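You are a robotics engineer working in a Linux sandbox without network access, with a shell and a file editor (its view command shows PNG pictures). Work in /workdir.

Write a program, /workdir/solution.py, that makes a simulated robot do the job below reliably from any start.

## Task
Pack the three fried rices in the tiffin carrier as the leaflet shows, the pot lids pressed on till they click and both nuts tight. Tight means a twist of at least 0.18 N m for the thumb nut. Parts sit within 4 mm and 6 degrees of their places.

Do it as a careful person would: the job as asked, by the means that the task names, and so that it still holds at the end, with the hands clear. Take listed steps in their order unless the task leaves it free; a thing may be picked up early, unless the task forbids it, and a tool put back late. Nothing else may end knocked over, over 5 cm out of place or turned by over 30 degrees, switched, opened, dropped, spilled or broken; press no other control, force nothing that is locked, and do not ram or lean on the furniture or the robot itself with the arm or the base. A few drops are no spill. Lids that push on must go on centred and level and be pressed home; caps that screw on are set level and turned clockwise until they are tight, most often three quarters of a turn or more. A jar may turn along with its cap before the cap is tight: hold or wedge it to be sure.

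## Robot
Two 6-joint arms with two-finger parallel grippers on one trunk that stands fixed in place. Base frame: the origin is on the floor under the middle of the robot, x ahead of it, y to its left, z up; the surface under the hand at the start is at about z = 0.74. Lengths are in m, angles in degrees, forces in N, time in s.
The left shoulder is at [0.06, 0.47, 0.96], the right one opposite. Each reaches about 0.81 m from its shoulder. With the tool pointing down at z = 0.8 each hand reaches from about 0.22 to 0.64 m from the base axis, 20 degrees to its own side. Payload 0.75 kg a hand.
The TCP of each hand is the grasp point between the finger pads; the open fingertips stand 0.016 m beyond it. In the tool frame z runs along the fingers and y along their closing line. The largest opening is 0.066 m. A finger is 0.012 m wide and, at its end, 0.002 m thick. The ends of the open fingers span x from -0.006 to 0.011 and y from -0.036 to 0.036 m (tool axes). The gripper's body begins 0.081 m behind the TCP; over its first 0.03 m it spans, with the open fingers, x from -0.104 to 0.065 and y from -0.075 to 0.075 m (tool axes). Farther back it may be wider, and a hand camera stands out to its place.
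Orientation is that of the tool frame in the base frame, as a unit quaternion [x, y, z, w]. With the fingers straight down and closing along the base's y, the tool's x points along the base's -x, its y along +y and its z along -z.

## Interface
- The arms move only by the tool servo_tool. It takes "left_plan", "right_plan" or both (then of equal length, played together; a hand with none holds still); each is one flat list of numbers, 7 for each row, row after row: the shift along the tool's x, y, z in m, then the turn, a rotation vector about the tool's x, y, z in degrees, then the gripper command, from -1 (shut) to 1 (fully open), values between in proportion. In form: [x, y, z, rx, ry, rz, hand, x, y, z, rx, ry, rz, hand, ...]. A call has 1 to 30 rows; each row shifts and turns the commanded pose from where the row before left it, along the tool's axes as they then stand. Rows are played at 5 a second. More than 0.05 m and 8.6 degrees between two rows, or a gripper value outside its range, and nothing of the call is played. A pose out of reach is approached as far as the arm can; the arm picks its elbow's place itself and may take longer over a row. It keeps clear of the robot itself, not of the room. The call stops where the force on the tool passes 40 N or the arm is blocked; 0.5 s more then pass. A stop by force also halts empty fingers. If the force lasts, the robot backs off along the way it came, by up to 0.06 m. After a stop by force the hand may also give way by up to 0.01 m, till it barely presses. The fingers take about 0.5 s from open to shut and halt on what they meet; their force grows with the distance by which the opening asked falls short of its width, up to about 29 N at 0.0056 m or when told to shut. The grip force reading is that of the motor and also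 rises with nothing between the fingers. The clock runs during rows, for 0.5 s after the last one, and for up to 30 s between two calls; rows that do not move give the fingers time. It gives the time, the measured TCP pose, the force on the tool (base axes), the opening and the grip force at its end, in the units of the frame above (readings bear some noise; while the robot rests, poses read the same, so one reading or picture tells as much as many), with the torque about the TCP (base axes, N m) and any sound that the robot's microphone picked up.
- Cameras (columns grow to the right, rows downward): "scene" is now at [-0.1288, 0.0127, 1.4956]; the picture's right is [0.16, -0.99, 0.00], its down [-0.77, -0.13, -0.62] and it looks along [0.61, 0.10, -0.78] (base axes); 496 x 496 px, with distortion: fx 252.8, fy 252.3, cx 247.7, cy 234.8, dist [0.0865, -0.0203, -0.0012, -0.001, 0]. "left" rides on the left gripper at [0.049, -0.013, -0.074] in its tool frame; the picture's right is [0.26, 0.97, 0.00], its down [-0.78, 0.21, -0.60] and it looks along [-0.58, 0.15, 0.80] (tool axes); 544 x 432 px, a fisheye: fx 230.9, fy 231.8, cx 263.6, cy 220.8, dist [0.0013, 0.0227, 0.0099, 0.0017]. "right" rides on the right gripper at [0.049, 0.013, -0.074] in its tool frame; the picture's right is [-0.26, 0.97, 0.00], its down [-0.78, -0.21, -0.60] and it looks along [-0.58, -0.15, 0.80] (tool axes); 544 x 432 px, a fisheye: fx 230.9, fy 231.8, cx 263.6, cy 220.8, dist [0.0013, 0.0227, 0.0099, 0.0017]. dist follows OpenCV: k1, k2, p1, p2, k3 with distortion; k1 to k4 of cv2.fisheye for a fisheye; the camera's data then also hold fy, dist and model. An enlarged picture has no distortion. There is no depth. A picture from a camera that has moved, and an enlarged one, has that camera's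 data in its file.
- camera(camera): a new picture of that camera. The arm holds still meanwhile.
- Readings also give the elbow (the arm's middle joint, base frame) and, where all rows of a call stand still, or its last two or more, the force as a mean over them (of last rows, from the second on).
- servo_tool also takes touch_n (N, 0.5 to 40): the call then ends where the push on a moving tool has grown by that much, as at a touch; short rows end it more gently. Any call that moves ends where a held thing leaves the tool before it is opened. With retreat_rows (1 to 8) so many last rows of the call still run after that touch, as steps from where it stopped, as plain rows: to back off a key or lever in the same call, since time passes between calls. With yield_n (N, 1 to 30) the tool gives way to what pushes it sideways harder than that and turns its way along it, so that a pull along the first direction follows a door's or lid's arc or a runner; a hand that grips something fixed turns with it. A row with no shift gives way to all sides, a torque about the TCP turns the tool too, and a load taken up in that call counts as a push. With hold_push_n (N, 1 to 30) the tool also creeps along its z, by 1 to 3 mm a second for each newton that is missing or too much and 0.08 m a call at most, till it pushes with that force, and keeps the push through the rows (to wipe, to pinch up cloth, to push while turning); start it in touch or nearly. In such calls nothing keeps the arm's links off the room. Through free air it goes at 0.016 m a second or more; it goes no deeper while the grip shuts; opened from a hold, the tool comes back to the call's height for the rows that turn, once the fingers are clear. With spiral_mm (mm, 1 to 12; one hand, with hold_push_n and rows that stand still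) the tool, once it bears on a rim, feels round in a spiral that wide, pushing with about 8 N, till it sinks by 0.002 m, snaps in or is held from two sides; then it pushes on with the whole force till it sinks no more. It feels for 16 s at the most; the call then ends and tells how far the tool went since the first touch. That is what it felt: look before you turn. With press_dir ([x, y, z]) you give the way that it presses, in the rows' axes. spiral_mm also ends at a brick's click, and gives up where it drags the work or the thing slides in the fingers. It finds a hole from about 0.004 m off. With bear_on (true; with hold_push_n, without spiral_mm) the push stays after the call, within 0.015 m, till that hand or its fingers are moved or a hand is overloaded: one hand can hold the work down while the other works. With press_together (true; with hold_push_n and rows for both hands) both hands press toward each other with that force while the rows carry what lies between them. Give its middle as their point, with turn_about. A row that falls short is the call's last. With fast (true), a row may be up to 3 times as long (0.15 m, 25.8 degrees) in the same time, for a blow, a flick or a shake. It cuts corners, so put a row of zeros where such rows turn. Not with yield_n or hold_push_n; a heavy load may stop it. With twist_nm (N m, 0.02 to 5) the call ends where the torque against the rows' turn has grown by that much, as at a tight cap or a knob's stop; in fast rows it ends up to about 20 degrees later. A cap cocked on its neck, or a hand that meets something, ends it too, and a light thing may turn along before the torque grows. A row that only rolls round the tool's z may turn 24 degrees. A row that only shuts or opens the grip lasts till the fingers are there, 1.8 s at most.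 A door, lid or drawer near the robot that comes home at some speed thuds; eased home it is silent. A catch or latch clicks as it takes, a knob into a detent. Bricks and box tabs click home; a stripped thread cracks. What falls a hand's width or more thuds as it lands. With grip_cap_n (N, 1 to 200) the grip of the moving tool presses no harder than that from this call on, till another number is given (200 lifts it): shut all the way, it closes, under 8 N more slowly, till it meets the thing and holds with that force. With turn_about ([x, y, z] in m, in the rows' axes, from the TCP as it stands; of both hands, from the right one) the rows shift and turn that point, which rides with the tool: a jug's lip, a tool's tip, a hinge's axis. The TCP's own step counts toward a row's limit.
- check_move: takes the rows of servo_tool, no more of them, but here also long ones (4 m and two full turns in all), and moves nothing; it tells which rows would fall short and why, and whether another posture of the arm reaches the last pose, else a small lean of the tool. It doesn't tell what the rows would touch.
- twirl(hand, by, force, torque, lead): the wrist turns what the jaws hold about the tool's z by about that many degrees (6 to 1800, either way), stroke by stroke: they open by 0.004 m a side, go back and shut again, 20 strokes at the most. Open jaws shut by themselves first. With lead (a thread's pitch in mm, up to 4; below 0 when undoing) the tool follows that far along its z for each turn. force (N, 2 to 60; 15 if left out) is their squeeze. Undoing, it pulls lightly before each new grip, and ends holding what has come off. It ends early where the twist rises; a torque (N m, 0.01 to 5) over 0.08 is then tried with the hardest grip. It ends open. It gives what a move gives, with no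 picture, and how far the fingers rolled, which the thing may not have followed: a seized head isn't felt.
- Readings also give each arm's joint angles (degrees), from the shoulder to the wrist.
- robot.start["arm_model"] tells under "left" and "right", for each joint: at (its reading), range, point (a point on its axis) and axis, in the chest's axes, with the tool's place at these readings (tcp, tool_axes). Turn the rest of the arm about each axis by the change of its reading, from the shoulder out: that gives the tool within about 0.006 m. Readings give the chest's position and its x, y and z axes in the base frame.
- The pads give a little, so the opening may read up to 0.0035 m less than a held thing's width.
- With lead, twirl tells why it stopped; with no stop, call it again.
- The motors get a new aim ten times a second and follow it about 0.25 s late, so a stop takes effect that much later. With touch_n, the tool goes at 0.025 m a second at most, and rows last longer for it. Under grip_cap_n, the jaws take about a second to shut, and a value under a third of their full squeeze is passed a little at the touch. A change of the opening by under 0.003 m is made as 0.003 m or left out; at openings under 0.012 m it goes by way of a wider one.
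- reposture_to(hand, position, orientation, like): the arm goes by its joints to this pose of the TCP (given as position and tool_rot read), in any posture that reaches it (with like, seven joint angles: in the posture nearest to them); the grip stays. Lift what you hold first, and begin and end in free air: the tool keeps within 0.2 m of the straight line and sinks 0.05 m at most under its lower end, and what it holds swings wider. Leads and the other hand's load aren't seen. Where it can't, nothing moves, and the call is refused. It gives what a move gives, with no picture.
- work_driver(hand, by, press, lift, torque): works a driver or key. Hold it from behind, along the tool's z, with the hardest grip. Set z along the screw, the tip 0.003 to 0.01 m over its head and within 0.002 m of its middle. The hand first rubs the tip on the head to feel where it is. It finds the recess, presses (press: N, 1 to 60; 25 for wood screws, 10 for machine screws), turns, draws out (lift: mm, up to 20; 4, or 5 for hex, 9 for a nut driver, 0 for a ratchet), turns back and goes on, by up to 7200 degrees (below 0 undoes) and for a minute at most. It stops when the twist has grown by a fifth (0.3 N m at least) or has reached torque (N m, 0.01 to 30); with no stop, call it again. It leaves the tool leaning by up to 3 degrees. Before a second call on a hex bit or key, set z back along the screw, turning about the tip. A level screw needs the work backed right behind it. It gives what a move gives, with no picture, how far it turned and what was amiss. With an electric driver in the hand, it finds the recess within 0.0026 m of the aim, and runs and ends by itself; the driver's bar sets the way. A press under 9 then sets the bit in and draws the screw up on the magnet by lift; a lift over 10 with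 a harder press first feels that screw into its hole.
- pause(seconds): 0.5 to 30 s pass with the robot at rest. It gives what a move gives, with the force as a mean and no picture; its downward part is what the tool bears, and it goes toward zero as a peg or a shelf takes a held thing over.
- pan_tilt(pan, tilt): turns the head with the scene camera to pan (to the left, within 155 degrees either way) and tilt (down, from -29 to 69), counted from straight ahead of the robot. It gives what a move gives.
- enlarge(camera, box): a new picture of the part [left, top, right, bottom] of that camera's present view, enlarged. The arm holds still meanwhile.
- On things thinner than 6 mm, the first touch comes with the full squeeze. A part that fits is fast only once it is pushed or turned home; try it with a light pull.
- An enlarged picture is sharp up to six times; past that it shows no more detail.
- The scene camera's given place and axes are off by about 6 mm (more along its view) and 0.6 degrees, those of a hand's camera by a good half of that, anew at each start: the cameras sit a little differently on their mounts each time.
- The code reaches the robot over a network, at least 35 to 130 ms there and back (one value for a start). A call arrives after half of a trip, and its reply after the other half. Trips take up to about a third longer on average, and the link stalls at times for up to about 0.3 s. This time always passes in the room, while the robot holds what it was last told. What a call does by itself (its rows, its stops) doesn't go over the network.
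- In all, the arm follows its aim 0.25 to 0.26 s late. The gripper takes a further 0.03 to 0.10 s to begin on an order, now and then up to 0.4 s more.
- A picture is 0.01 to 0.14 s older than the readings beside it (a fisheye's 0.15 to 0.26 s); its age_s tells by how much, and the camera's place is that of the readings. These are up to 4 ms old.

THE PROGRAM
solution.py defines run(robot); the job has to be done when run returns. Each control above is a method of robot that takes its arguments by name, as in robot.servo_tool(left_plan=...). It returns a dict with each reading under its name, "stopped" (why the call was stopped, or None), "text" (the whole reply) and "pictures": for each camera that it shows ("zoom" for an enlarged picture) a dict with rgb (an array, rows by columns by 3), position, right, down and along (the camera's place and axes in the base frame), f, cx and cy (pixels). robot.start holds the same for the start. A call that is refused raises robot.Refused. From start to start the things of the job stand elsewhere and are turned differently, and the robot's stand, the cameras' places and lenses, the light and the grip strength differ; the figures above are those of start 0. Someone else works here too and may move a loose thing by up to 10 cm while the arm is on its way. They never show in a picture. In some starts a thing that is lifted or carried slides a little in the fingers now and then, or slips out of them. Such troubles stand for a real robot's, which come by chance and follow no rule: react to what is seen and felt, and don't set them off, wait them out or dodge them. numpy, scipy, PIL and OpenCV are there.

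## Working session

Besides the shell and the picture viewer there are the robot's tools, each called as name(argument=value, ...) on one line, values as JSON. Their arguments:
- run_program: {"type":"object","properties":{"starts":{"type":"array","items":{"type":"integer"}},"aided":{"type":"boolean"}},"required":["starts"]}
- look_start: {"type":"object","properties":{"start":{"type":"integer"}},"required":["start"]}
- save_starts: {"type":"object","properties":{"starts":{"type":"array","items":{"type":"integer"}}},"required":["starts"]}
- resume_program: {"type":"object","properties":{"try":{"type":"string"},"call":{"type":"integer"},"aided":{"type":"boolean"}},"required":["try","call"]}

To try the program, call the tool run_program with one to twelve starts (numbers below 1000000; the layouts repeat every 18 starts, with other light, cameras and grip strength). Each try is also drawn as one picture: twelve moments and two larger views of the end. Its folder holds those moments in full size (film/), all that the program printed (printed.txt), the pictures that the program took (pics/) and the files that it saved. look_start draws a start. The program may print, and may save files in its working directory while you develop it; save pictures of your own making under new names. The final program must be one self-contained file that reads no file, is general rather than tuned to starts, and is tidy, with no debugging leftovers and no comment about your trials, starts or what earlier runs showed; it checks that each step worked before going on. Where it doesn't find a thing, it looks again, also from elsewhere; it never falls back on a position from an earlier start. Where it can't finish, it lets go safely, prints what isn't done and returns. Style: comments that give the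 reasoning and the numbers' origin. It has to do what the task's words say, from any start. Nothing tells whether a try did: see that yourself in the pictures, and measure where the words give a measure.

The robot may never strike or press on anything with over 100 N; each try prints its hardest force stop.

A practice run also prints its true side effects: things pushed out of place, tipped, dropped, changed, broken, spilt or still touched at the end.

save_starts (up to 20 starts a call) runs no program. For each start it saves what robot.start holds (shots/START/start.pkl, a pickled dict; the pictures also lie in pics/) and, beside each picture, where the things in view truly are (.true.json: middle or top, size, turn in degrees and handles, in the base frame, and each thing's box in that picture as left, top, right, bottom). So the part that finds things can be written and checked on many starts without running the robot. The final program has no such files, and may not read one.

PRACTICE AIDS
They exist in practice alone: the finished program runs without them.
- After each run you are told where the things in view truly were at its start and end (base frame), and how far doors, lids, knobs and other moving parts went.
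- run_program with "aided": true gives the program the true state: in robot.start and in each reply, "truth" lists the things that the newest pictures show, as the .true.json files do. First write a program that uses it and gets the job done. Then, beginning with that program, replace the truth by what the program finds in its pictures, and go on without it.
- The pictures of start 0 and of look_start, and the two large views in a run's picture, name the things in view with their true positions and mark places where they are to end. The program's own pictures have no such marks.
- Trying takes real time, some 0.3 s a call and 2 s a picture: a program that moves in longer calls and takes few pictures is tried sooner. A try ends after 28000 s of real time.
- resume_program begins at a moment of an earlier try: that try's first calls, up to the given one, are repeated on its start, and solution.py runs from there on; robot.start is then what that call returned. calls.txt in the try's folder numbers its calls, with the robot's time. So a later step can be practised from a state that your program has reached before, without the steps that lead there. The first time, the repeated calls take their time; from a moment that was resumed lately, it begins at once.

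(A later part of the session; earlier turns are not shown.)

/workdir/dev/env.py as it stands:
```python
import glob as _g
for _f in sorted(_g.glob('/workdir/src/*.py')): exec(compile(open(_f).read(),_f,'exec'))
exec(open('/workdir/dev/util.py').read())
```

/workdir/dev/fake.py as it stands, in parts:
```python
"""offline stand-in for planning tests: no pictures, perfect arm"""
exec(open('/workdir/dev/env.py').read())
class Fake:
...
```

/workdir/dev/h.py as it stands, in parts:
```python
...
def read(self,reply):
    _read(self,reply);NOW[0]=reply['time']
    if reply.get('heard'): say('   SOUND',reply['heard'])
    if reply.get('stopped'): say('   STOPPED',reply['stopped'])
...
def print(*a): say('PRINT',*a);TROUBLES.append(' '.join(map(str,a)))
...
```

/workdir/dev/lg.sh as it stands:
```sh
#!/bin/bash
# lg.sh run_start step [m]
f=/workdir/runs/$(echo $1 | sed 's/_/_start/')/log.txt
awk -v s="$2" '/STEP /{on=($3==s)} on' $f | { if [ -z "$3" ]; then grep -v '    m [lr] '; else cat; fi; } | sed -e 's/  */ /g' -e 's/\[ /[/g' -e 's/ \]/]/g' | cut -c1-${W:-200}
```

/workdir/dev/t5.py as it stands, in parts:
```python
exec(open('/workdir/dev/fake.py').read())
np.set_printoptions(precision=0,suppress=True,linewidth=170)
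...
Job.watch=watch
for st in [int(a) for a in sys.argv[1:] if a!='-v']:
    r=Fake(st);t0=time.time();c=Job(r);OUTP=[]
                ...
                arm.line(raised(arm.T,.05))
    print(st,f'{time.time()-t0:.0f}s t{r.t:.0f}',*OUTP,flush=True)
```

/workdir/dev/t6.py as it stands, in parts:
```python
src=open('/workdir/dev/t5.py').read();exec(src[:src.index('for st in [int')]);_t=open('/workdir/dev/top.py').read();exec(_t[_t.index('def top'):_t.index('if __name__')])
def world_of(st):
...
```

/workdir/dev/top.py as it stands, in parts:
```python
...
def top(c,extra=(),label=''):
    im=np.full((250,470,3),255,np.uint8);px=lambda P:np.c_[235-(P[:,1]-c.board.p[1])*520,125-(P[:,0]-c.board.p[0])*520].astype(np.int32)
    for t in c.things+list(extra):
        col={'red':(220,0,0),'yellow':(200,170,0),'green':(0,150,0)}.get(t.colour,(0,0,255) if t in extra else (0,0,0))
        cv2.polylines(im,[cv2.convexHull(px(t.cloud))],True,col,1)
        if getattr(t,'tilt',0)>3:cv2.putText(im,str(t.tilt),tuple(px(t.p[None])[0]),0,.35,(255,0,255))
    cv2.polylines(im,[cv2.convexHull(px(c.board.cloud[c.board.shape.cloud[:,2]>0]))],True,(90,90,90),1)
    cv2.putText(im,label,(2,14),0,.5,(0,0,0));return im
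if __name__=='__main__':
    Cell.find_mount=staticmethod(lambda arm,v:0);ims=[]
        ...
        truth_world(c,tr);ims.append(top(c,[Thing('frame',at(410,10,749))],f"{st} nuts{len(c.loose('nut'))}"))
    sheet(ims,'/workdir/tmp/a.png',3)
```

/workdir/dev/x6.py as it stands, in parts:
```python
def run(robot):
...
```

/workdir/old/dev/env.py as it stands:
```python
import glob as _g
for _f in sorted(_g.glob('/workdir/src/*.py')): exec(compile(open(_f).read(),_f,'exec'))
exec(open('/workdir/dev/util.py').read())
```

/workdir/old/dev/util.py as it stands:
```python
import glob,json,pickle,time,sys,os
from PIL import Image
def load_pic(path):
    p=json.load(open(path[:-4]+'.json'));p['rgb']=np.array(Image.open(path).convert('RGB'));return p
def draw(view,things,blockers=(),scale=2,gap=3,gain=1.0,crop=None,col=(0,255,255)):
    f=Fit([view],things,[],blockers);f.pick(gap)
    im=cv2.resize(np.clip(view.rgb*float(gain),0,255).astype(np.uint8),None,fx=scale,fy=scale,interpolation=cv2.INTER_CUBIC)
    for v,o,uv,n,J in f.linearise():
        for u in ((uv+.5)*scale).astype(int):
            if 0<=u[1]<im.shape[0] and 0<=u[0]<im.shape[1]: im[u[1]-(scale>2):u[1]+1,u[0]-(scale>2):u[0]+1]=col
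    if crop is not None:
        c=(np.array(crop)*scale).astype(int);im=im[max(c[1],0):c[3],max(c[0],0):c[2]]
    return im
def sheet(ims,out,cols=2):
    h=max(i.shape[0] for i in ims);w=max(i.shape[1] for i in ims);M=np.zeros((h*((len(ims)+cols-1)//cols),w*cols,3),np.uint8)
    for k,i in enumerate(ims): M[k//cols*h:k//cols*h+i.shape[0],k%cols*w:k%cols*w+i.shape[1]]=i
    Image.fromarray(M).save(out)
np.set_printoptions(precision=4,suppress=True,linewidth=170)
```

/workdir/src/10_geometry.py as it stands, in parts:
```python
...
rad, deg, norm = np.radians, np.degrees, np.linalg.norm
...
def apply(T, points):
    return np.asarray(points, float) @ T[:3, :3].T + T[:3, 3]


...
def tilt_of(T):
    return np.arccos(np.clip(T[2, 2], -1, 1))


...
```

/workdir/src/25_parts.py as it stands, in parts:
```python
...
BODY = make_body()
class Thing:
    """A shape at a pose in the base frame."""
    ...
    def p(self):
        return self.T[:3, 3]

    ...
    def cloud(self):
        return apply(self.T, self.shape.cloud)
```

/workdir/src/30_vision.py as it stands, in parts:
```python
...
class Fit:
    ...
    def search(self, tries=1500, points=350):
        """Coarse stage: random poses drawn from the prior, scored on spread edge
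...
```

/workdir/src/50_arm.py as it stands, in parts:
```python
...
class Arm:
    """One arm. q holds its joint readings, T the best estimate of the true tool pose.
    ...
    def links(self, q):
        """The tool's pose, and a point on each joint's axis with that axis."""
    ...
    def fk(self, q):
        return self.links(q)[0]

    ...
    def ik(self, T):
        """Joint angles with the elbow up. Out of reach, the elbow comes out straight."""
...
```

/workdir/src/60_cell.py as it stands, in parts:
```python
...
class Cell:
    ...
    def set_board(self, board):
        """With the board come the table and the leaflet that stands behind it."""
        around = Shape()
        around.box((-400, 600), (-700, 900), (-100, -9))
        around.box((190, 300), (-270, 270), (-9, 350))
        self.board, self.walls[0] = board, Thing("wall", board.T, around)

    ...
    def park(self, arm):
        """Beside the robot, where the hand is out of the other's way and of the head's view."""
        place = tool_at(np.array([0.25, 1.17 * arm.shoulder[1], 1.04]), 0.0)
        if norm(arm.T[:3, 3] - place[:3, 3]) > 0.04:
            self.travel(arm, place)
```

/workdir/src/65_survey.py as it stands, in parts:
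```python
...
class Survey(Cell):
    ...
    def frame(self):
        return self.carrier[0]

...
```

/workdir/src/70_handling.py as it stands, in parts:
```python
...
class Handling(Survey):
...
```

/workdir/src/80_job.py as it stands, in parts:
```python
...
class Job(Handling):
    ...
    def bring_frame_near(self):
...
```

```bash
cd /workdir; python - <<'E'
exec(open('dev/env.py').read())
import re,collections
out=pickle.load(open('runs/015_start43/probe.pkl','rb'))
print(collections.Counter(re.sub(r'[-\d.]+','#',o[2])[:260] for o in out).most_common(8))
exec(open('dev/fake.py').read())
c=Job.__new__(Job);r=Fake(0);A={n:Arm(r,n) for n in('left','right')}
np.set_printoptions(precision=0,suppress=True,linewidth=170)
for n,T,t in [o for o in out if 'every row' not in o[2]][:30]:
    a=A[n];q=a.ik(T);print(n,deg(q),T[:3,3]*1e3,a.links(q)[1][3]*1e3,t[:150])
E
```

```text
[('every row is in reach', 254), ("right hand would fall short: row # (row #: the arm would meet the robot's body; short by # m and # degrees; no clear posture reaches the last pose from here; it does with the tool turned by [#, #, #] degrees about the base axes)", 4), ("left hand would fall short: row # (row #: the arm would meet the robot's body; short by # m and # degrees; no clear posture reaches the last pose from here; it does with the tool turned by [#, #, #] degrees about the base axes)", 2)]
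right [ 77.  43.  99. -90.  28. 121.] [272.  41. 769.] [156. -46. 906.] right hand would fall short: row 6 (row 6: the arm would meet the robot's body; short by 0.022 m and 2.0 degrees; no clear posture reaches the last po
right [ 73.  58.  58. -31.  78. -60.] [307.  -2. 767.] [221.  61. 936.] right hand would fall short: row 6 (row 6: the arm would meet the robot's body; short by 0.014 m and 2.0 degrees; no clear posture reaches the last po
left [-61.  21. 141.  81.  33.  32.] [294. 268. 766.] [184. 247. 932.] left hand would fall short: row 6 (row 6: the arm would meet the robot's body; short by 0.054 m and 14.0 degrees; no clear posture reaches the last po
right [ 60.  27. 127. -76.  33. -45.] [ 337. -207.  766.] [ 221. -195.  928.] right hand would fall short: row 6 (row 6: the arm would meet the robot's body; short by 0.006 m and 1.0 degrees; no clear posture reaches the last po
left [-74.  54.  70.  48.  44.  92.] [321. -75. 765.] [204. -38. 923.] left hand would fall short: row 6 (row 6: the arm would meet the robot's body; short by 0.023 m and 4.0 degrees; no clear posture reaches the last pos
right [  68.   37.   96.  -28.   38. -102.] [296. -42. 769.] [227. -55. 956.] right hand would fall short: row 6 (row 6: the arm would meet the robot's body; short by 0.021 m and 5.0 degrees; no clear posture reaches the last po
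```

```bash
cd /workdir; cat > dev/b1.py <<'E'
exec(open('dev/fake.py').read())
import re
out=pickle.load(open('runs/015_start43/probe.pkl','rb'))
r=Fake(0);A={n:Arm(r,n) for n in('left','right')}
np.set_printoptions(precision=0,suppress=True,linewidth=170)
rows=[]
for n,T,t in out+[('left',A['left'].fk(rad([-74,47,78,33,51,-92])),'every row ??')]:
    a=A[n];q=a.ik(T);pts=apply(T,BODY.cloud);k=pts[:,0].argmin();l=a.links(q)[1]
    m=re.search(r'short by ([\d.]+)',t)
    rows.append((pts[k,0],n[0],pts[k]*1e3,BODY.cloud[k]*1e3,l[3]*1e3,m.group(1) if m else t[10:12]))
for x in sorted(rows,key=lambda x:x[0])[:45]: print(*x[1:])
E
python dev/b1.py
```

```text
l [  79.  164. 1007.] [-110.   22. -140.] [ 135.  174. 1121.] is
l [  79. -113.  867.] [-110.   22. -140.] [ 141. -102.  978.] is
r [  96.  -75. 1098.] [ -45.   32. -215.] [ 151.  -71. 1115.] is
l [ 96. 117. 928.] [  30.  -32. -215.] [130. 146. 941.] is
r [ 102. -147. 1046.] [-110.  -22. -140.] [ 180. -138. 1145.] is
l [103. -61. 886.] [-110.  -22. -140.] [175. -76. 990.] is
l [106. -27. 969.] [  30.   32. -215.] [144. -53. 975.] is
r [ 106. -261.  882.] [-110.   22. -140.] [ 177. -251.  988.] is
l [108.  56. 903.] [  30.  -32. -215.] [149.  75. 913.] is
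r [111. -39. 894.] [  30.   32. -215.] [156. -46. 906.] 0.022
l [ 112.   92. 1126.] [  30.   32. -215.] [ 156.   77. 1130.] is
l [ 117.  259. 1068.] [-110.   22. -140.] [ 208.  248. 1156.] is
r [ 120.  -92. 1089.] [  30.  -32. -215.] [ 163.  -79. 1101.] is
l [120. 284. 927.] [  30.   32. -215.] [159. 259. 932.] is
r [ 121.   62. 1133.] [  30.   32. -215.] [ 165.   49. 1136.] is
l [124. 257. 821.] [-110.  -22. -140.] [184. 247. 932.] 0.054
r [130. -29. 968.] [  30.   32. -215.] [175. -36. 974.] is
r [ 137.  -79. 1127.] [  30.  -32. -215.] [ 176.  -54. 1131.] is
l [139. 186. 944.] [  30.   32. -215.] [182. 169. 945.] is
r [140. -80. 893.] [-110.   22. -140.] [218. -77. 994.] is
r [ 142. -169. 1029.] [-110.  -22. -140.] [ 209. -186. 1135.] is
r [142. -49. 862.] [-110.  -22. -140.] [227. -55. 956.] 0.021
l [143.  75. 943.] [  30.   32. -215.] [187.  61. 945.] is
r [143.  79. 972.] [  30.  -32. -215.] [187.  93. 977.] is
r [144. -55. 944.] [  30.   32. -215.] [189. -66. 945.] is
r [144. -74. 893.] [-110.  -22. -140.] [220. -88. 994.] is
l [ 146.   -9. 1092.] [-110.  -22. -140.] [ 250.  -21. 1164.] is
r [146.  -7. 949.] [-110.  -22. -140.] [ 255.   -8. 1015.] is
l [150. -44. 808.] [-110.   22. -140.] [204. -38. 923.] 0.023
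l [151. 165. 899.] [-110.  -22. -140.] [256. 164. 969.] is
l [ 158.  -43. 1096.] [  30.  -32. -215.] [ 202.  -54. 1106.] is
r [159.  79. 826.] [-110.   22. -140.] [221.  61. 936.] 0.014
l [165. -47. 949.] [  30.  -32. -215.] [199. -16. 949.] ??
l [ 165.  -40. 1079.] [-110.  -22. -140.] [ 244.   18. 1160.] is
r [ 165. -211.  815.] [-110.   22. -140.] [ 221. -195.  928.] 0.006
l [ 165.   15. 1001.] [  30.  -32. -215.] [212.  14. 999.] is
r [167.  -5. 916.] [-110.  -22.  -88.] [ 289.  -24. 1015.] is
r [ 168. -143.  922.] [-110.  -22.  -88.] [ 297. -132. 1013.] is
r [169. -40. 845.] [-110.   22. -140.] [243. -58. 947.] is
r [ 170. -176. 1092.] [-110.  -22. -140.] [ 258. -119. 1164.] is
r [171. -68. 886.] [-110.   22. -140.] [244. -55. 990.] is
r [ 172. -254.  829.] [-110.   22. -140.] [ 237. -238.  938.] is
l [174.  61. 852.] [ 30. -75. -95.] [241. 130. 943.] is
r [175.  14. 885.] [ 30.  75. -95.] [230. -42. 991.] is
l [ 176.  160. 1161.] [  30.   32. -215.] [ 220.  144. 1156.] is
```

```bash
cd /workdir; cat dev/env.py dev/top.py; cat > dev/t10.py <<'E'
"""plan offline from the map of a run: t10.py run look"""
src=open('/workdir/dev/t5.py').read();exec(src[:src.index('for st in [int')]);_t=open('/workdir/dev/top.py').read();exec(_t[_t.index('def top'):_t.index('if __name__')])
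OUTP=[]
def world_from(run,n=None):
    L={l[-1]:l for l in pickle.load(open(f'/workdir/runs/{run.replace("_","_start")}/log.pkl','rb')) if l[0]=='look'};l=L[n or max(L)]
    c=Job(Fake(0))
    for a in c.arms:c.park(a)
    c.things=[Thing(k,T,colour=col) for k,col,T,*_ in l[8]];c.missing=[]
    c.set_board([t for t in c.things if t.kind=='board'][0]);c.carrier=[t for t in c.things if t.kind=='frame']
    c.carrier+=[t for t in c.things if t.kind!='frame' and norm(t.p[:2]-c.frame.p[:2])<.09 and t.p[2]>.7515]
    for t in c.things: t.level=tilt_of(t.T)<rad(3)
    return c
_fs=Handling.find_spot
def fs(s,t,*a,**k):
    t0=time.time();r=_fs(s,t,*a,**k);print(t,t.p[:2]*1e3,r and (r[0].arm.name,round(r[0].cost,1),r[1][:2,3]*1e3),f'{time.time()-t0:.0f}s',end='; ',flush=True);return r
Handling.find_spot=fs
_pc=Job.plan_clearing
def pc(s,g,*a):
    print('\n',g[:2,3]*1e3,*a,end=': ');return _pc(s,g,*a)
Job.plan_clearing=pc
if __name__=='__main__':
    c=world_from(sys.argv[1]);cv2.imwrite('/workdir/tmp/a.png',cv2.resize(top(c)[...,::-1],None,fx=1.5,fy=1.5));c.bring_frame_near()
E
timeout 200 python dev/t10.py 014_59
```

```text
import glob as _g
for _f in sorted(_g.glob('/workdir/src/*.py')): exec(compile(open(_f).read(),_f,'exec'))
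exec(open('/workdir/dev/util.py').read())
exec(open('/workdir/dev/fake.py').read())
def top(c,extra=(),label=''):
    im=np.full((250,470,3),255,np.uint8);px=lambda P:np.c_[235-(P[:,1]-c.board.p[1])*520,125-(P[:,0]-c.board.p[0])*520].astype(np.int32)
    for t in c.things+list(extra):
        col={'red':(220,0,0),'yellow':(200,170,0),'green':(0,150,0)}.get(t.colour,(0,0,255) if t in extra else (0,0,0))
        cv2.polylines(im,[cv2.convexHull(px(t.cloud))],True,col,1)
        if getattr(t,'tilt',0)>3:cv2.putText(im,str(t.tilt),tuple(px(t.p[None])[0]),0,.35,(255,0,255))
    cv2.polylines(im,[cv2.convexHull(px(c.board.cloud[c.board.shape.cloud[:,2]>0]))],True,(90,90,90),1)
    cv2.putText(im,label,(2,14),0,.5,(0,0,0));return im
if __name__=='__main__':
    Cell.find_mount=staticmethod(lambda arm,v:0);ims=[]
    for st in range(18):
        r=Fake(st);c=Job(r);tr=r.start['truth']
        for f in glob.glob(f'/workdir/shots/{st}/pics/*.true.json'):
            tr+=[t for t in json.load(open(f))['things'] if not any(t['centre']==u['centre'] for u in tr)]
        truth_world(c,tr);ims.append(top(c,[Thing('frame',at(410,10,749))],f"{st} nuts{len(c.loose('nut'))}"))
    sheet(ims,'/workdir/tmp/a.png',3)

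 [410.  10.]: cap [287.  47.] None 3s; 
 [400.  20.]: cap [287.  47.] None 3s; 
 [390.  30.]: cap [287.  47.] None 3s; 
 [420.   0.]: cap [287.  47.] None 2s; 
 [430.   0.]: cap [287.  47.] None 2s; 
 [410.  20.]: cap [287.  47.] None 3s; 
 [420.  10.]: cap [287.  47.] None 2s; 
 [400.  30.]: cap [287.  47.] None 3s; 
 [430.  10.]: cap [287.  47.] None 2s; 
 [420.  20.]: cap [287.  47.] None 3s; Traceback (most recent call last):
  File "/workdir/dev/t10.py", line 22, in <module>
    c=world_from(sys.argv[1]);cv2.imwrite('/workdir/tmp/a.png',cv2.resize(top(c)[...,::-1],None,fx=1.5,fy=1.5));c.bring_frame_near()
                                                                                                                ~~~~~~~~~~~~~~~~~~^^
  File "/workdir/src/80_job.py", line 38, in bring_frame_near
    raise Trouble("no room for the frame within reach")
Trouble: no room for the frame within reach
```

```bash
cd /workdir; python - <<'E'
from PIL import Image
im=Image.open('runs/014_start59/P1.jpg');print(im.size);im=im.resize((im.width*1100//im.width,im.height*1100//im.width));im.save('tmp/b.png')
E
python - <<'E'
import pickle,numpy as np
np.set_printoptions(precision=0,suppress=True)
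for r in ('014_start59','014_start147'):
  L=[l for l in pickle.load(open(f'/workdir/runs/{r}/log.pkl','rb')) if l[0]=='look']
  print([(k,T[:3,3]*1e3,round(np.degrees(np.arccos(T[2,2])))) for k,c,T,*_ in L[-1][8] if k in('board','nut','cap')])
E
```

```text
(2320, 953)
[('board', array([456.,  32., 749.]), 0), ('cap', array([287.,  47., 740.]), 0), ('cap', array([332., -19., 749.]), 0), ('cap', array([354.,  49., 749.]), 0), ('nut', array([ 317., -333.,  749.]), 0)]
[('board', array([397.,  36., 749.]), 0), ('cap', array([390.,  15., 790.]), 1), ('cap', array([391.,  14., 836.]), 1), ('cap', array([391.,  14., 882.]), 1), ('nut', array([ 573., -342.,  753.]), 90), ('nut', array([388.,  91., 927.]), 3)]
```

View /workdir/tmp/b.png

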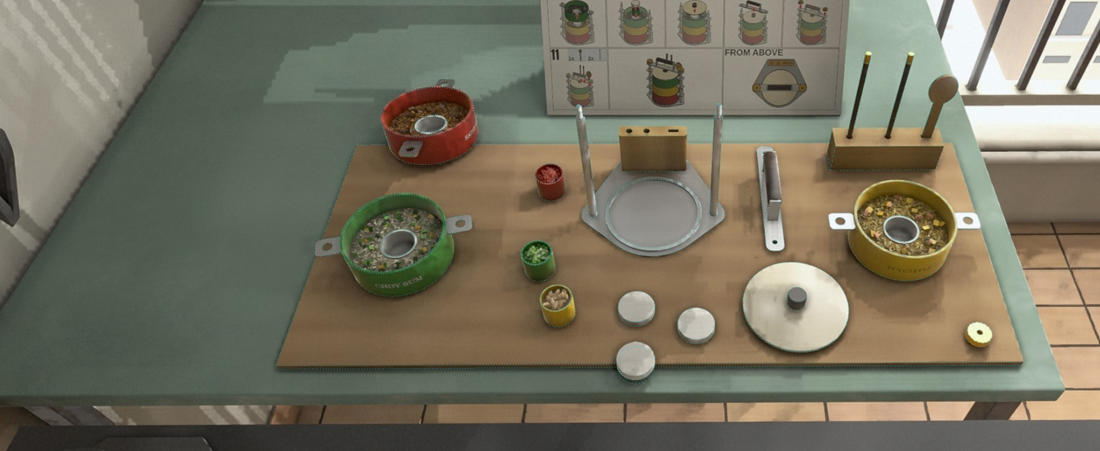

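```bash
cd /workdir; cat src/40_finding.py src/30_vision.py
```

```text
# ---------------------------------------------------------------- finding things in a picture
BOARD_TOP = 0.749                   # the task's 0.74 and the board's 9 mm. The cameras are fitted to this level.
BOARD_HALF = np.array([170, 410]) * MM
SURE = 0.42                         # share of its edges that a thing must show. A wrong guess gets up to 0.35.
# Colours as log(red / green) and log(green / blue), less those of the board. Each runs between
# two ends, as the light changes; brass goes pale where it shines.
TINTS = {"red": [(0.27, -0.1), (0.6, 0.03)], "yellow": [(0.02, 0.5), (0.06, 0.95)], "green": [(-0.48, 0.08), (-0.3, 0.35)],
         "cap": [(-0.25, -0.32), (-0.17, -0.2)], "lid": [(-0.23, -0.25), (-0.15, -0.12)], "nut": [(-0.3, 0.02), (0.03, 0.75)]}
PAINT = {"tier": (60, 25), "pot": (18, 17), "cap": (12, 5), "lid": (40, 7), "nut": (8, 10)}   # a ring (r, z) that shows it
# The tilts (degrees) of a thing that hangs over the board's edge and bears on the table, 9 mm lower.
OVERHANG = {"nut": 16, "cap": 23, "pot": 20, "tier": 9}
LYING = {"nut": (50, 90), "stick": (90,), "paddle": (90,)}      # tilts at which a thing can lie anywhere; a nut on rim and collar


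def all_round(values, normals):
    """The mean of values over an outline's points, but poorer where one direction has no
    share in it. A straight edge thus does not pass for a small round thing seen edge-on."""
    weights = (normals @ np.transpose([heading(a)[:2] for a in rad([0, 45, 90, 135])])) ** 4 + 0.02
    return (values.mean(-1) + (values @ weights / weights.sum(0)).min(-1)) / 2


def in_sight(eye, points, things):
    """Which points no thing hides from eye."""
    free = np.ones(len(points), bool)
    for thing in things:
        back = inv(thing.T)
        free[free] = ~thing.shape.hides(apply(back, points[free]), apply(back, eye), -2 * MM)
    return free


def tint(view, points):
    logs = np.log(sample(view.smooth, view.project(points)[None])[0])
    return np.median(logs[:, :2] - logs[:, 1:], 0)


class Finder:
    """Looks for things all over the board and the table round it, in one view."""

    def __init__(self, view, board_pose, wide=None):
        """The board's own tint is taken from the view, or from a wide one of the same camera."""
        self.view, self.board_pose, wide = view, board_pose, wide or view
        wood = apply(board_pose, [[x, y, 0] for x, y in product(*np.linspace(-0.9, 0.9, 25) * BOARD_HALF[:, None])])
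        wood = wood[wide.shows(wide.project(wood))]
        self.wood = tint(wide, wood) if len(wood) else np.zeros(2)

    def likeness(self, thing):
        """How well the thing's colour fits, from 0.4 to 1."""
        if thing.kind not in PAINT:
            return 1.0
        r, z = PAINT[thing.kind]
        ring = np.array([r * heading(a) + z * UP for a in np.linspace(0, 2 * np.pi, 40)]) * MM
        shown = ~thing.shape.hides(ring, apply(inv(thing.T), self.view.T[:3, 3]), 0.3 * MM)
        seen = tint(self.view, apply(thing.T, ring[shown] if shown.any() else ring)) - self.wood
        off = norm(np.linspace(*TINTS[thing.colour or thing.kind], 9) - seen, axis=1).min()
        return np.clip(1.3 - 3 * off, 0.4, 1)

    def sweep(self, thing, R, z, places):
        """Edge scores of a thing turned by R, with its origin at level z and its middle over each
        of places (board axes). Its outline is worked out once for each patch of 0.12 m."""
        view, scores = self.view, np.zeros(len(places))
        origins = apply(self.board_pose, np.c_[places - (R @ thing.shape.middle)[:2], np.full(len(places), z)])
        patches = np.floor(places / 0.12) @ [1, 100] + np.where(view.shows(view.project(origins)), 0, np.nan)
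        for patch in np.unique(patches[np.isfinite(patches)]):
            here = origins[patches == patch]
            thing.T = pose(here.mean(0), self.board_pose[:3, :3] @ R)
            fit, pixel = Fit([view], [thing], []), norm(thing.p - view.T[:3, 3]) / view.f[0]
            fit.pick(max(3, thing.shape.radius / pixel / 5), margin=-200)
            for (_, _, P, _), (_, _, _, normals, _) in zip(fit.picked, fit.linearise()):
                uv = view.project(apply(thing.T, P) + (here - thing.p)[:, None]).round().astype(int)
                maps = view.edge_maps(int(np.clip(min(thing.shape.radius / 4.5, 6 * MM) / pixel, 3, 9)) | 1)
                found = maps[edge_way(normals), uv[..., 1].clip(0, view.height - 1), uv[..., 0].clip(0, view.width - 1)]
                scores[patches == patch] = all_round(found * view.shows(uv) / 255, normals)
        return scores, origins

    def rests(self, thing, others):
        """The ways in which a thing can rest: its turn, its origin's level, and at which places."""
        kind, step = thing.kind, np.clip(thing.shape.radius / 5, 3 * MM, 5 * MM)
        places = np.array(list(product(*(np.arange(-h, h, step) for h in BOARD_HALF + 0.11))))
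        places = places[in_sight(self.view.T[:3, 3], apply(self.board_pose, np.c_[places, np.full(len(places), 8 * MM)]), others)]
        beyond, size, table = (np.abs(places) - BOARD_HALF).max(1), thing.shape.high[0], -9 * MM

        def rest(R, floor, allowed):
            return R, floor - (thing.shape.cloud @ R[2]).min(), places[allowed]

        upright = [rot_z(a) for a in rad(np.arange(0, {"frame": 360, "handle": 180}.get(kind, 1), 12))]
        lying = [rot_z(a) @ rot_y(rad(tilt)) for a in rad(np.arange(0, 360, 6 if kind in CUTLERY else 30)) for tilt in LYING.get(kind, ())]
        for R in upright * (kind not in CUTLERY) + lying:
            yield rest(R, 0, beyond < 5 * MM)
            yield rest(R, table, beyond > 0.2 * size)
        for axis, sign in product((0, 1), BOTH) if kind in OVERHANG else ():
            over, R = sign * places[:, axis] - BOARD_HALF[axis], rot(cross(UP, sign * np.eye(3)[axis]) * rad(OVERHANG[kind]))
            yield rest(R, table, (over > -6 * MM) & (over < size) & (beyond < size))

    def settle(self, thing, others, shift, turn):
        """Fit a thing from where it is thought to be. Returns how sure that is, from 0 to 1."""
        for share in (1, 0.3):
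            floor, tilt = thing.cloud[:, 2].min(), 0 if thing.level else 3
            freedom = Freedom([thing], thing.middle, share * spread((shift, shift, 0), (tilt, tilt, turn)))
            fit = Fit([self.view], [thing], [freedom], others, gap=3).search(600).refine()
            thing.T = raised(thing.T, floor - thing.cloud[:, 2].min())
        twin = any(t.kind in ("cap", "nut", "stick") and norm(t.middle - thing.middle) < 18 * MM for t in others)
        return 0 if twin or fit.seen[thing] < 12 else all_round(fit.hit, fit.normals) * self.likeness(thing)

    def find(self, thing, others, rests):
        """Put the thing where it fits best among the others. Returns how sure that is."""
        guesses = []
        for R, z, places in rests:
            scores, origins = self.sweep(thing, R, z, places)
            for _ in range(min(6, len(scores))):
                k = scores.argmax()
                thing.T = pose(origins[k], self.board_pose[:3, :3] @ R)
                guesses.append((scores[k] * self.likeness(thing), thing.T, 3 if len(places) > 1 else 0.5))
                scores = np.where(norm(origins - origins[k], axis=1) < 0.015, -1, scores)
        results = [(0, thing.T)]
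        for _, T, shift in sorted(guesses, key=lambda g: -g[0])[:10]:
            thing.T, thing.level = T, tilt_of(T) < rad(1)
            results.append((self.settle(thing, others, shift, 8) - 0.02 * (not thing.level), thing.T))
        sure, thing.T = max(results, key=lambda r: r[0])
        thing.level = tilt_of(thing.T) < rad(1)
        if thing.kind == "tier" and sure > 0:       # so far only its round body has counted
            body, turns = thing.T, []
            for yaw in rad(np.arange(0, 180, 5)):
                thing.T = body @ pose(R=rot_z(yaw))
                turns.append((Fit([self.view], [thing], [], others, gap=2).refine((1.5,)).near, thing.T))
            thing.T = max(turns, key=lambda t: t[0])[1]
            sure = self.settle(thing, others, 1.5, 3)
        return sure


def find_board(view):
    """The board's pose. The camera's height and tilt are corrected on its outline."""
    board, finder = Thing("board", pose()), Finder(view, pose([0.45, 0.05, BOARD_TOP]))
    places, guesses = np.array(list(product(np.arange(-0.15, 0.15, 0.005), repeat=2))), []
    for R in [rot_z(a) for a in rad(np.arange(-12, 12.1, 1))]:
        scores, origins = finder.sweep(board, R, 0, places)
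        guesses.append((scores.max(), pose(origins[scores.argmax()], R)))
    board.T = max(guesses, key=lambda g: g[0])[1]
    freedoms = [Freedom([board], board.p, spread((8, 8, 0), (0, 0, 1))), Freedom([view], view.T[:3, 3], spread(5, 0.4))]
    return board if Fit([view], [board], freedoms).search().refine().score > SURE else None
# ---------------------------------------------------------------- pictures
# Changes are taken relative to the brightness, so that an edge's strength does not
# depend on the light. Colour counts more than brightness, which shadows change too.
TONE = np.array([[0.33, 1.1, 0.45], [0.34, -1.1, 0.45], [0.33, 0, -0.9]], np.float32)
EDGE = 0.03     # relative change per pixel that counts as half an edge


class View:
    """A picture with its camera. T is the camera's pose: right, down, along, place."""

    def __init__(self, picture, T=None):
        self.rgb = np.asarray(picture["rgb"])
        self.height, self.width = self.rgb.shape[:2]
        self.f = np.array([picture["f"], picture.get("fy", picture["f"])])
        self.centre = np.array([picture["cx"], picture["cy"]]) - PIXEL_ORIGIN
        self.model, self.dist = picture.get("model"), picture.get("dist")
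        axes = np.column_stack([picture[k] for k in ("right", "down", "along")])
        self.T = pose(picture["position"], Rotation.from_matrix(axes).as_matrix()) if T is None else T
        self.smooth = cv2.GaussianBlur(self.rgb.astype(np.float32), (0, 0), 0.8) + 14
        self.screens = []       # things that block this view alone
        self._maps = {}

    def project(self, points):
        c = (points - self.T[:3, 3]) @ self.T[:3, :3]
        if self.model == "fisheye":
            rho = np.maximum(np.hypot(c[..., 0], c[..., 1]), 1e-9)
            a = np.arctan2(rho, c[..., 2])
            k, b = self.dist, np.minimum(a, 1.5) ** 2
            xy = c[..., :2] * (a * (1 + b * (k[0] + b * (k[1] + b * (k[2] + b * k[3])))) / rho)[..., None]
        else:
            xy = c[..., :2] / np.maximum(c[..., 2:], 1e-4)
            if self.dist is not None:
                k1, k2, p1, p2, _ = self.dist
                x, y = xy[..., 0], xy[..., 1]
                b = np.minimum(x * x + y * y, 3.0)
                g = 1 + b * (k1 + b * k2)
                xy = np.stack([x * g + 2 * p1 * x * y + p2 * (b + 2 * x * x),
                               y * g + 2 * p2 * x * y + p1 * (b + 2 * y * y)], -1)
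        return xy * self.f + self.centre

    def rays(self, pixels):
        """Unit sight lines (base axes) through pixels."""
        xy = (np.asarray(pixels, float).reshape(-1, 2) - self.centre) / self.f
        if self.model == "fisheye":
            r = np.maximum(norm(xy, axis=1), 1e-9)
            a, k = r.copy(), self.dist
            for _ in range(12):
                b = a * a
                a = 0.4 * a + 0.6 * r / (1 + b * (k[0] + b * (k[1] + b * (k[2] + b * k[3]))))
            c = np.c_[xy * (np.sin(a) / r)[:, None], np.cos(a)]
        else:
            if self.dist is not None:
                xy = cv2.undistortPoints(xy[:, None], np.eye(3), np.array(self.dist))[:, 0]
            c = unit(np.c_[xy, np.ones(len(xy))])
        return c @ self.T[:3, :3].T

    def on_level(self, pixels, z):
        """Where the sight lines through pixels meet the level z."""
        d = self.rays(pixels)
        return self.T[:3, 3] + d * ((z - self.T[2, 3]) / np.minimum(d[:, 2], -1e-3))[:, None]

    def shows(self, uv, margin=3):
        ok = ((uv >= margin) & (uv <= np.array([self.width, self.height]) - 1 - margin)).all(-1)
        if self.model == "fisheye":     # the lens draws a circle of 272 px radius
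            ok &= norm(uv - self.centre, axis=-1) < 266 - margin
        return ok

    def edge_maps(self, reach):
        """Edge strength (0..255) for 8 directions of the normal, spread over an odd reach of pixels."""
        if not self._maps:
            along = across = total = np.float32(0)
            for weights in TONE.T:
                tone = cv2.transform(cv2.log(self.smooth), weights[None])
                gx, gy = (cv2.Sobel(tone, -1, *d, scale=1 / 8) for d in ((1, 0), (0, 1)))
                along, across, total = along + gx * gx - gy * gy, across + 2 * gx * gy, total + gx * gx + gy * gy
            along, across, total = (cv2.GaussianBlur(m, (0, 0), 1.0) for m in (along, across, total + EDGE ** 2))
            shares = (cv2.addWeighted(along, np.cos(a), across, np.sin(a), 0) / total for a in np.arange(8) * np.pi / 4)
            self._maps[1] = np.array([cv2.convertScaleAbs(share.clip(0) ** 2, alpha=255) for share in shares])
        if reach not in self._maps:
            square = np.ones((reach, reach), np.uint8)
            self._maps[reach] = np.array([cv2.blur(cv2.dilate(m, square), square.shape) for m in self._maps[1]])
        return self._maps[reach]


def edge_way(normals):
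    """Which of the edge maps belongs to each normal."""
    return np.rint(np.arctan2(normals[:, 1], normals[:, 0]) * 8 / np.pi).astype(int) % 8


def sample(image, uv):
    """Bilinear samples of an image at pixel places of shape (n, m, 2)."""
    return cv2.remap(image, uv.astype(np.float32), None, cv2.INTER_LINEAR, borderMode=cv2.BORDER_REPLICATE)


class Freedom:
    """Things and views that may move together about centre, with covariance cov
    (shift in m, turn in rad, base axes)."""

    def __init__(self, members, centre, cov):
        self.members, self.centre = list(members), np.array(centre, float)
        values, vectors = np.linalg.eigh(np.diag(np.square(cov)) if np.ndim(cov) == 1 else cov)
        keep = values > 1e-14
        self.root = vectors[:, keep] * np.sqrt(values[keep])
        self.cov = self.root @ self.root.T


def spread(shift, turn):
    """Standard deviations for a Freedom from mm and degrees (one value or three)."""
    return np.r_[np.broadcast_to(shift, 3) * 1e-3, rad(np.broadcast_to(turn, 3))]


class Fit:
    """Moves things and cameras till the things' edges lie on the pictures' edges.

    The unknowns x are the Freedoms' twists in units of their standard deviations.
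    """

    def __init__(self, views, things, freedoms, blockers=(), gap=4.0):
        self.views, self.things, self.freedoms, self.gap = views, list(things), freedoms, gap
        self.blockers = [b for b in blockers if b not in self.things]
        self.start = {m: m.T for f in freedoms for m in f.members}
        self.cuts = np.cumsum([0] + [f.root.shape[1] for f in freedoms])
        self.x = np.zeros(self.cuts[-1])
        self.support, self.seen, self.score, self.near = {}, {}, 0.0, 0.0

    def move_to(self, x):
        self.x = x
        for member, T in self.start.items():
            for i, f in reversed(list(enumerate(self.freedoms))):
                if member in f.members:
                    T = twisted(T, f.root @ x[self.cuts[i]:self.cuts[i + 1]], f.centre)
            member.T = T

    def share(self, things):
        """The support of some things taken together."""
        return sum(self.support[t] * self.seen[t] for t in things) / max(sum(self.seen[t] for t in things), 1)

    def pick(self, gap, margin=3):
        """Choose edge points that each view can see, about gap pixels apart."""
        self.picked = []
        for view in self.views:
            eye, parts = view.T[:3, 3], []
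            for k, thing in enumerate(self.things):
                if not any((thing in f.members) != (view in f.members) for f in self.freedoms) and self.freedoms:
                    continue
                P, D = thing.shape.edges(apply(inv(thing.T), eye))
                W = apply(thing.T, P)
                uv = view.project(W)
                run = norm(view.project(W + D @ thing.T[:3, :3].T * thing.shape.step) - uv, axis=1)
                ok = view.shows(uv, margin)
                total = np.cumsum(np.minimum(run / gap, 1) * ok)
                keep = np.flatnonzero(np.diff(np.floor(total), prepend=0) > 0)
                parts.append((np.full(len(keep), k), P[keep], D[keep], W[keep]))
            if not parts:
                continue
            owner, P, D, W = (np.concatenate(a) for a in zip(*parts))
            free = np.ones(len(W), bool)
            for thing in self.things + self.blockers + view.screens:
                back = inv(thing.T)
                slack = 0.0003 if thing in self.things else -0.001
                free &= ~thing.shape.hides(apply(back, W), apply(back, eye), slack)
            if free.any():
                self.picked.append((view, owner[free], P[free], D[free]))

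    def linearise(self):
        """For each view: pixels, normals, and how the pixels move with x."""
        poses = np.array([t.T for t in self.things])
        for view, owner, P, D in self.picked:
            R = poses[owner, :3, :3]
            W = np.einsum("nij,nj->ni", R, P) + poses[owner, :3, 3]
            uv = view.project(W)
            G = np.stack([(view.project(W + e) - uv) / 1e-5 for e in np.eye(3) * 1e-5], -1)
            along = unit(np.einsum("nij,nj->ni", G, np.einsum("nij,nj->ni", R, D)))
            J = np.zeros((len(W), 2, len(self.x)))
            for i, f in enumerate(self.freedoms):
                sign = np.array([t in f.members for t in self.things], float)[owner] - (view in f.members)
                if sign.any():
                    full = np.concatenate([G, cross((W - f.centre)[:, None], G)], -1)
                    J[:, :, self.cuts[i]:self.cuts[i + 1]] = full @ f.root * sign[:, None, None]
            yield view, owner, uv, np.c_[-along[:, 1], along[:, 0]], J

    def search(self, tries=1500, points=350):
        """Coarse stage: random poses drawn from the prior, scored on spread edge
        maps, then drawn again closer and closer round the best ones."""
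        self.pick(self.gap, margin=-20)
        data = list(self.linearise())
        if not data:
            return self
        rng = np.random.default_rng(0)
        skip = max(1, sum(len(d[2]) for d in data) // points)
        data = [(v, uv[::skip], edge_way(n[::skip]), J[::skip]) for v, _, uv, n, J in data]
        J = np.concatenate([d[3] for d in data]).reshape(-1, len(self.x))
        power, modes = np.linalg.eigh(J.T @ J * 2 / len(J))
        pixels = np.sqrt(np.maximum(power, 1e-9))     # mean pixel travel per sigma of each mode
        count = 255 * len(J) / 2
        best, radius = np.zeros((1, len(self.x))), pixels.max()
        while True:
            reach = int(np.clip(radius / 2.5, 1, 9)) | 1
            steps = rng.standard_normal((tries, len(self.x))) * np.minimum(radius / pixels, 1.2) @ modes.T
            X = best[np.arange(tries) % len(best)] + steps
            X[:len(best)] = best
            score = -0.004 * ((X + self.x) ** 2).sum(1)
            for view, uv, way, J in data:
                at = (X.astype(np.float32) @ J.reshape(-1, len(self.x)).T.astype(np.float32)
                      + (uv.ravel() + 0.5).astype(np.float32)).astype(np.int32)
                u, v = at[:, 0::2].clip(0, view.width - 1), at[:, 1::2].clip(0, view.height - 1)
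                score += view.edge_maps(reach).ravel()[(way * view.height + v) * view.width + u].sum(1) / count
            best = X[np.argsort(-score)[:max(4, int(min(radius, 10) * 4))]]
            if radius < 1.0:
                break
            radius *= 0.5
            tries = max(400, tries * 2 // 3)
        self.move_to(self.x + best[0])
        return self

    def refine(self, widths=(3.0, 1.5, 0.8)):
        """Fine stage: pull each point onto an edge along its normal, by weights
        that narrow from round to round (widths in pixels)."""
        information = np.eye(len(self.x))
        for turn, width in enumerate(widths):
            if turn in (0, len(widths) - 1):
                self.pick(self.gap)
            data = list(self.linearise())
            if not data:
                self.support = {t: 0.0 for t in self.things}
                self.seen = {t: 0 for t in self.things}
                return self
            found = [edge_peaks(view, uv, n, int(2.5 * width) + 3) for view, _, uv, n, _ in data]
            place, strength = (np.concatenate(a) for a in zip(*found))
            A = np.concatenate([np.einsum("ni,nij->nj", n, J) for _, _, _, n, J in data])
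            owner = np.concatenate([d[1] for d in data])
            # Neighbouring points err alike, so a thing's points count as 40 at most.
            share = np.minimum(1, 40 / np.bincount(owner).clip(1))[owner] ** 0.75
            dx = np.zeros(len(self.x))
            for w in (width, width * 0.8, width * 0.6, width * 0.6):
                w = max(w, 0.6)
                like = strength * np.exp(-0.5 * ((place - (A @ dx)[:, None]) / w) ** 2)
                total = like.sum(1)
                weight = total / (total + 0.15) * share / 0.5 ** 2
                target = (like * place).sum(1) / (total + 1e-9)
                information = np.eye(len(self.x)) + A.T @ (A * weight[:, None])
                dx = np.linalg.solve(information, A.T @ (weight * target) - self.x)
            self.move_to(self.x + dx)
        miss = place - (A @ dx)[:, None]
        self.hit = (strength * np.exp(-0.5 * miss ** 2)).max(1)
        self.near = (strength * np.exp(-0.5 * (miss / 2.5) ** 2)).max(1).mean()
        self.normals = np.concatenate([d[3] for d in data])
        self.seen = {t: int((owner == k).sum()) for k, t in enumerate(self.things)}
        self.support = {t: self.hit[owner == k].sum() / max(self.seen[t], 1) for k, t in enumerate(self.things)}
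        self.score = self.hit.mean()
        self.cov = np.linalg.inv(information)
        for i, f in enumerate(self.freedoms):
            part = slice(self.cuts[i], self.cuts[i + 1])
            f.cov = f.root @ self.cov[part, part] @ f.root.T
        return self


def edge_peaks(view, uv, normals, reach):
    """The three strongest edges within reach pixels along each normal:
    their offsets and strengths (0..1)."""
    steps = np.arange(-reach - 2, reach + 3)
    line = uv[:, None] + normals[:, None] * steps[:, None]
    side = 1.5 * np.c_[normals[:, 1], -normals[:, 0]][:, None]
    left, middle, right = (sample(view.smooth, line + s * side) for s in (-1, 0, 1))
    profile = (left + middle + right) / 3
    level = profile[:, :-4] + profile[:, 4:]
    rise = profile[:, 2:] - profile[:, :-2]
    a, b, c, skew = (np.sqrt((((d / level) @ TONE) ** 2).sum(2)) for d in
                     (rise[:, :-2], rise[:, 1:-1], rise[:, 2:], (right - left)[:, 2:-2]))
    # skew is large where an edge crosses at an angle.
    strength = ((b > a) & (b >= c)) * b * b / (b * b + 1.3 * skew ** 2 + EDGE ** 2)
    place = steps[2:-2] + 0.5 * (a - c) / np.minimum(a - 2 * b + c, -1e-9)
    top = np.argsort(-strength, 1)[:, :3]
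    return np.take_along_axis(place, top, 1).clip(-reach, reach), np.take_along_axis(strength, top, 1)
```

save_starts(starts=[59,147,41,21])

```text
shots/59: start.pkl, pics/000_scene.true.json, pics/000_right.true.json, pics/000_left.true.json
shots/147: start.pkl, pics/000_scene.true.json, pics/000_right.true.json, pics/000_left.true.json
shots/41: start.pkl, pics/000_scene.true.json, pics/000_right.true.json, pics/000_left.true.json
shots/21: start.pkl, pics/000_scene.true.json, pics/000_right.true.json, pics/000_left.true.json
```

```bash
cd /workdir; python - <<'E'
import json,glob
for st in (59,147,41,21):
    tr=[]
    for f in sorted(glob.glob(f'shots/{st}/pics/*.true.json'))[::-1]:
        tr+=[t for t in json.load(open(f))['things'] if not any(t['centre']==u['centre'] for u in tr)]
    print(st,[(t['name'],t['centre'],t['tilt'],t['foot_top_z']) for t in tr if t['name'] in('pot lid','thumb nut','carrier lid')])
E
W=150 dev/lg.sh 014_147 0 | grep -E 'nut|cpu'; W=170 dev/lg.sh 014_147 14 | head -30; ls runs/014_start59 runs/014_start147 | grep -c jpg
```

```text
59 [('carrier lid', [0.354, -0.135, 0.764], 0, [0.749, 0.779]), ('pot lid', [0.285, 0.046, 0.754], 0, [0.749, 0.759]), ('pot lid', [0.352, 0.047, 0.754], 0, [0.749, 0.759]), ('pot lid', [0.329, -0.021, 0.754], 0, [0.749, 0.759]), ('thumb nut', [0.313, -0.334, 0.756], 0, [0.749, 0.763])]
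147 [('carrier lid', [0.304, -0.135, 0.764], 0, [0.749, 0.779]), ('pot lid', [0.314, 0.12, 0.754], 0, [0.749, 0.759]), ('pot lid', [0.279, 0.047, 0.754], 0, [0.749, 0.759]), ('pot lid', [0.279, -0.021, 0.754], 0, [0.749, 0.759]), ('thumb nut', [0.297, -0.35, 0.756], 0, [0.749, 0.763])]
41 [('carrier lid', [0.354, -0.135, 0.764], 0, [0.749, 0.779]), ('pot lid', [0.285, 0.046, 0.754], 0, [0.749, 0.759]), ('pot lid', [0.352, 0.047, 0.754], 0, [0.749, 0.759]), ('pot lid', [0.329, -0.021, 0.754], 0, [0.749, 0.759]), ('thumb nut', [0.313, -0.334, 0.756], 0, [0.749, 0.763])]
21 [('carrier lid', [0.304, -0.135, 0.764], 0, [0.749, 0.779]), ('pot lid', [0.314, 0.12, 0.754], 0, [0.749, 0.759]), ('pot lid', [0.279, 0.047, 0.754], 0, [0.749, 0.759]), ('pot lid', [0.279, -0.021, 0.754], 0, [0.749, 0.759]), ('thumb nut', [0.297, -0.35, 0.756], 0, [0.749, 0.763])]
[12] find nut 0.80 [289.6 -344.4 749.] y-0 t0
[12] find nut 0.20 [572.4 -2.2 753.2] y-91 t91
[79] find nut 0.42 [572.7 -342.9 748.4] y-5 t59
[79] find nut 0.44 [572.7 -342.5 753.] y-5 t90
[79] cpu 103 missing []
[1246] STEP 14 the right nut
[1246] FETCH nut [0. -76. 174.8] 0.032
[1246] PRINT the right nut: no way to bring the nut to its place
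[1246] FREE_HANDS
[1246] SURVEY None
[1252] cpu 2 missing []
[1252] FETCH nut [0. -76. 174.8] 0.032
[1252] PRINT the right nut: no way to bring the nut to its place
[1252] FREE_HANDS
[1252] SURVEY None
[1252] cpu 2 missing []
[1252] FETCH nut [0. -76. 174.8] 0.032
[1252] PRINT the right nut: no way to bring the nut to its place
[1252] FREE_HANDS
[1252] SURVEY None
[1252] cpu 1 missing []
[1252] FETCH nut [0. -76. 174.8] 0.032
[1252] PRINT the right nut: no way to bring the nut to its place
[1252] FREE_HANDS
[1252] SURVEY None
[1252] cpu 2 missing []
[1252] FETCH nut [0. -76. 174.8] 0.032
[1252] PRINT the right nut: no way to bring the nut to its place
[1252] FREE_HANDS
[1252] SURVEY None
[1252] cpu 2 missing []
[1252] FETCH nut [0. -76. 174.8] 0.032
[1252] PRINT the right nut: no way to bring the nut to its place
[1252] FREE_HANDS
[1252] SURVEY None
162
```

```bash
cd /workdir; ls runs/014_start147/pics | sed -n '20,50p' | tr '\n' ' '; echo; ls runs/014_start59/pics | tr '\n' ' '; echo; grep -n 'enlarge\|camera' runs/014_start147/calls.txt | sed -n '20,40p' | tr '\n' ';'; cat dev/util.py; ls runs/011_start21 runs/012_start21 runs/012_start41| grep -v '^L' | tr '\n' ' '
```

```text
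012_zoom.png 013_zoom.json 013_zoom.png 014_zoom.json 014_zoom.png 017_left.json 017_left.png 019_left.json 019_left.png 024_right.json 024_right.png 026_right.json 026_right.png 029_right.json 029_right.png 030_zoom.json 030_zoom.png 034_right.json 034_right.png 036_right.json 036_right.png 045_right.json 045_right.png 049_right.json 049_right.png 055_right.json 055_right.png 062_left.json 062_left.png 065_left.json 065_left.png 
000_left.json 000_left.png 000_right.json 000_right.png 000_scene.json 000_scene.png 006_scene.json 006_scene.png 007_zoom.json 007_zoom.png 008_zoom.json 008_zoom.png 009_zoom.json 009_zoom.png 010_zoom.json 010_zoom.png 011_zoom.json 011_zoom.png 012_zoom.json 012_zoom.png 013_zoom.json 013_zoom.png 014_zoom.json 014_zoom.png 017_left.json 017_left.png 019_left.json 019_left.png 023_right.json 023_right.png 026_right.json 026_right.png 029_right.json 029_right.png 030_zoom.json 030_zoom.png 034_zoom.json 034_zoom.png 035_zoom.json 035_zoom.png 036_zoom.json 036_zoom.png 037_zoom.json 037_zoom.png 038_zoom.json 038_zoom.png 039_zoom.json 039_zoom.png 040_zoom.json 040_zoom.png 041_zoom.json 041_zoom.png 042_zoom.json 042_zoom.png 044_zoom.json 044_zoom.png 045_zoom.json 045_zoom.png 046_zoom.json 046_zoom.png 047_zoom.json 047_zoom.png 048_zoom.json 048_zoom.png 049_zoom.json 049_zoom.png 050_zoom.json 050_zoom.png 051_zoom.json 051_zoom.png 053_zoom.json 053_zoom.png 054_zoom.json 054_zoom.png 055_zoom.json 055_zoom.png 056_zoom.json 056_zoom.png 057_zoom.json 057_zoom.png 058_zoom.json 058_zoom.png 059_zoom.json 059_zoom.png 060_zoom.json 060_zoom.png 062_zoom.json 062_zoom.png 063_zoom.json 063_zoom.png 064_zoom.json 064_zoom.png 065_zoom.json 065_zoom.png 066_zoom.json 066_zoom.png 067_zoom.json 067_zoom.png 068_zoom.json 068_zoom.png 069_zoom.json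 069_zoom.png 071_zoom.json 071_zoom.png 072_zoom.json 072_zoom.png 073_zoom.json 073_zoom.png 074_zoom.json 074_zoom.png 075_zoom.json 075_zoom.png 076_zoom.json 076_zoom.png 077_zoom.json 077_zoom.png 078_zoom.json 078_zoom.png 080_zoom.json 080_zoom.png 081_zoom.json 081_zoom.png 082_zoom.json 082_zoom.png 083_zoom.json 083_zoom.png 084_zoom.json 084_zoom.png 085_zoom.json 085_zoom.png 086_zoom.json 086_zoom.png 087_scene.json 087_scene.png 088_zoom.json 088_zoom.png 
44:44 156.5 s camera;49:49 174.2 s camera;52:52 177.9 s camera;58:58 186.9 s camera;60:60 189.4 s camera;63:63 193.2 s camera;65:65 201.4 s camera;67:67 203.5 s camera;71:71 209.4 s camera;74:74 218.3 s camera;75:75 218.4 s enlarge;79:79 228.3 s camera;80:80 228.3 s enlarge;84:84 238.0 s camera;85:85 238.1 s enlarge;94:94 253.7 s camera;95:95 253.8 s enlarge;97:97 263.0 s camera;99:99 265.3 s camera;106:106 274.8 s camera;110:110 286.5 s camera;import glob,json,pickle,time,sys,os
from PIL import Image
def load_pic(path):
    p=json.load(open(path[:-4]+'.json'));p['rgb']=np.array(Image.open(path).convert('RGB'));return p
def draw(view,things,blockers=(),scale=2,gap=3,gain=1.0,crop=None,col=(0,255,255)):
    f=Fit([view],things,[],blockers);f.pick(gap)
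    im=cv2.resize(np.clip(view.rgb*float(gain),0,255).astype(np.uint8),None,fx=scale,fy=scale,interpolation=cv2.INTER_CUBIC)
    for v,o,uv,n,J in f.linearise():
        for u in ((uv+.5)*scale).astype(int):
            if 0<=u[1]<im.shape[0] and 0<=u[0]<im.shape[1]: im[u[1]-(scale>2):u[1]+1,u[0]-(scale>2):u[0]+1]=col
    if crop is not None:
        c=(np.array(crop)*scale).astype(int);im=im[max(c[1],0):c[3],max(c[0],0):c[2]]
    return im
def sheet(ims,out,cols=2):
    h=max(i.shape[0] for i in ims);w=max(i.shape[1] for i in ims);M=np.zeros((h*((len(ims)+cols-1)//cols),w*cols,3),np.uint8)
    for k,i in enumerate(ims): M[k//cols*h:k//cols*h+i.shape[0],k%cols*w:k%cols*w+i.shape[1]]=i
    Image.fromarray(M).save(out)
np.set_printoptions(precision=4,suppress=True,linewidth=170)
KIND={'tier':'tier','pot':'pot','pot lid':'cap','carrier lid':'lid','carrier handle':'handle','thumb nut':'nut','chopstick':'stick','paddle':'paddle'}
def world(truth,tilted=False):
    th=[]
    for t in truth:
        k=KIND.get(t['name']) or KIND.get(t['name'].split()[-1])
        if k and (t['tilt']<3 or tilted):
            yaw=t['yaw']+90
            th.append(Thing(k,pose([*t['centre'][:2],.749],rot_z(rad(yaw))),colour=t['name'].split()[0] if k in('tier','pot') else None))
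    lid=[t for t in th if t.kind=='lid'][0].p
    B=np.array([lid[0]+.1,lid[1]+.165,.749])
    return th+[Thing('board',pose(B)),Thing('frame',pose(B+[.04,0,0]))]
runs/011_start21: film film.png log.txt pics printed.txt solution.py  runs/012_start21: P1.jpg P2.jpg P3.jpg calls.txt end.jpg film film.png log.pkl log.txt pano1.pkl pano2.pkl pano3.pkl pics printed.txt solution.py  runs/012_start41: P1.jpg calls.txt end.jpg film film.png log.pkl log.txt pano1.pkl pics printed.txt solution.py 
```

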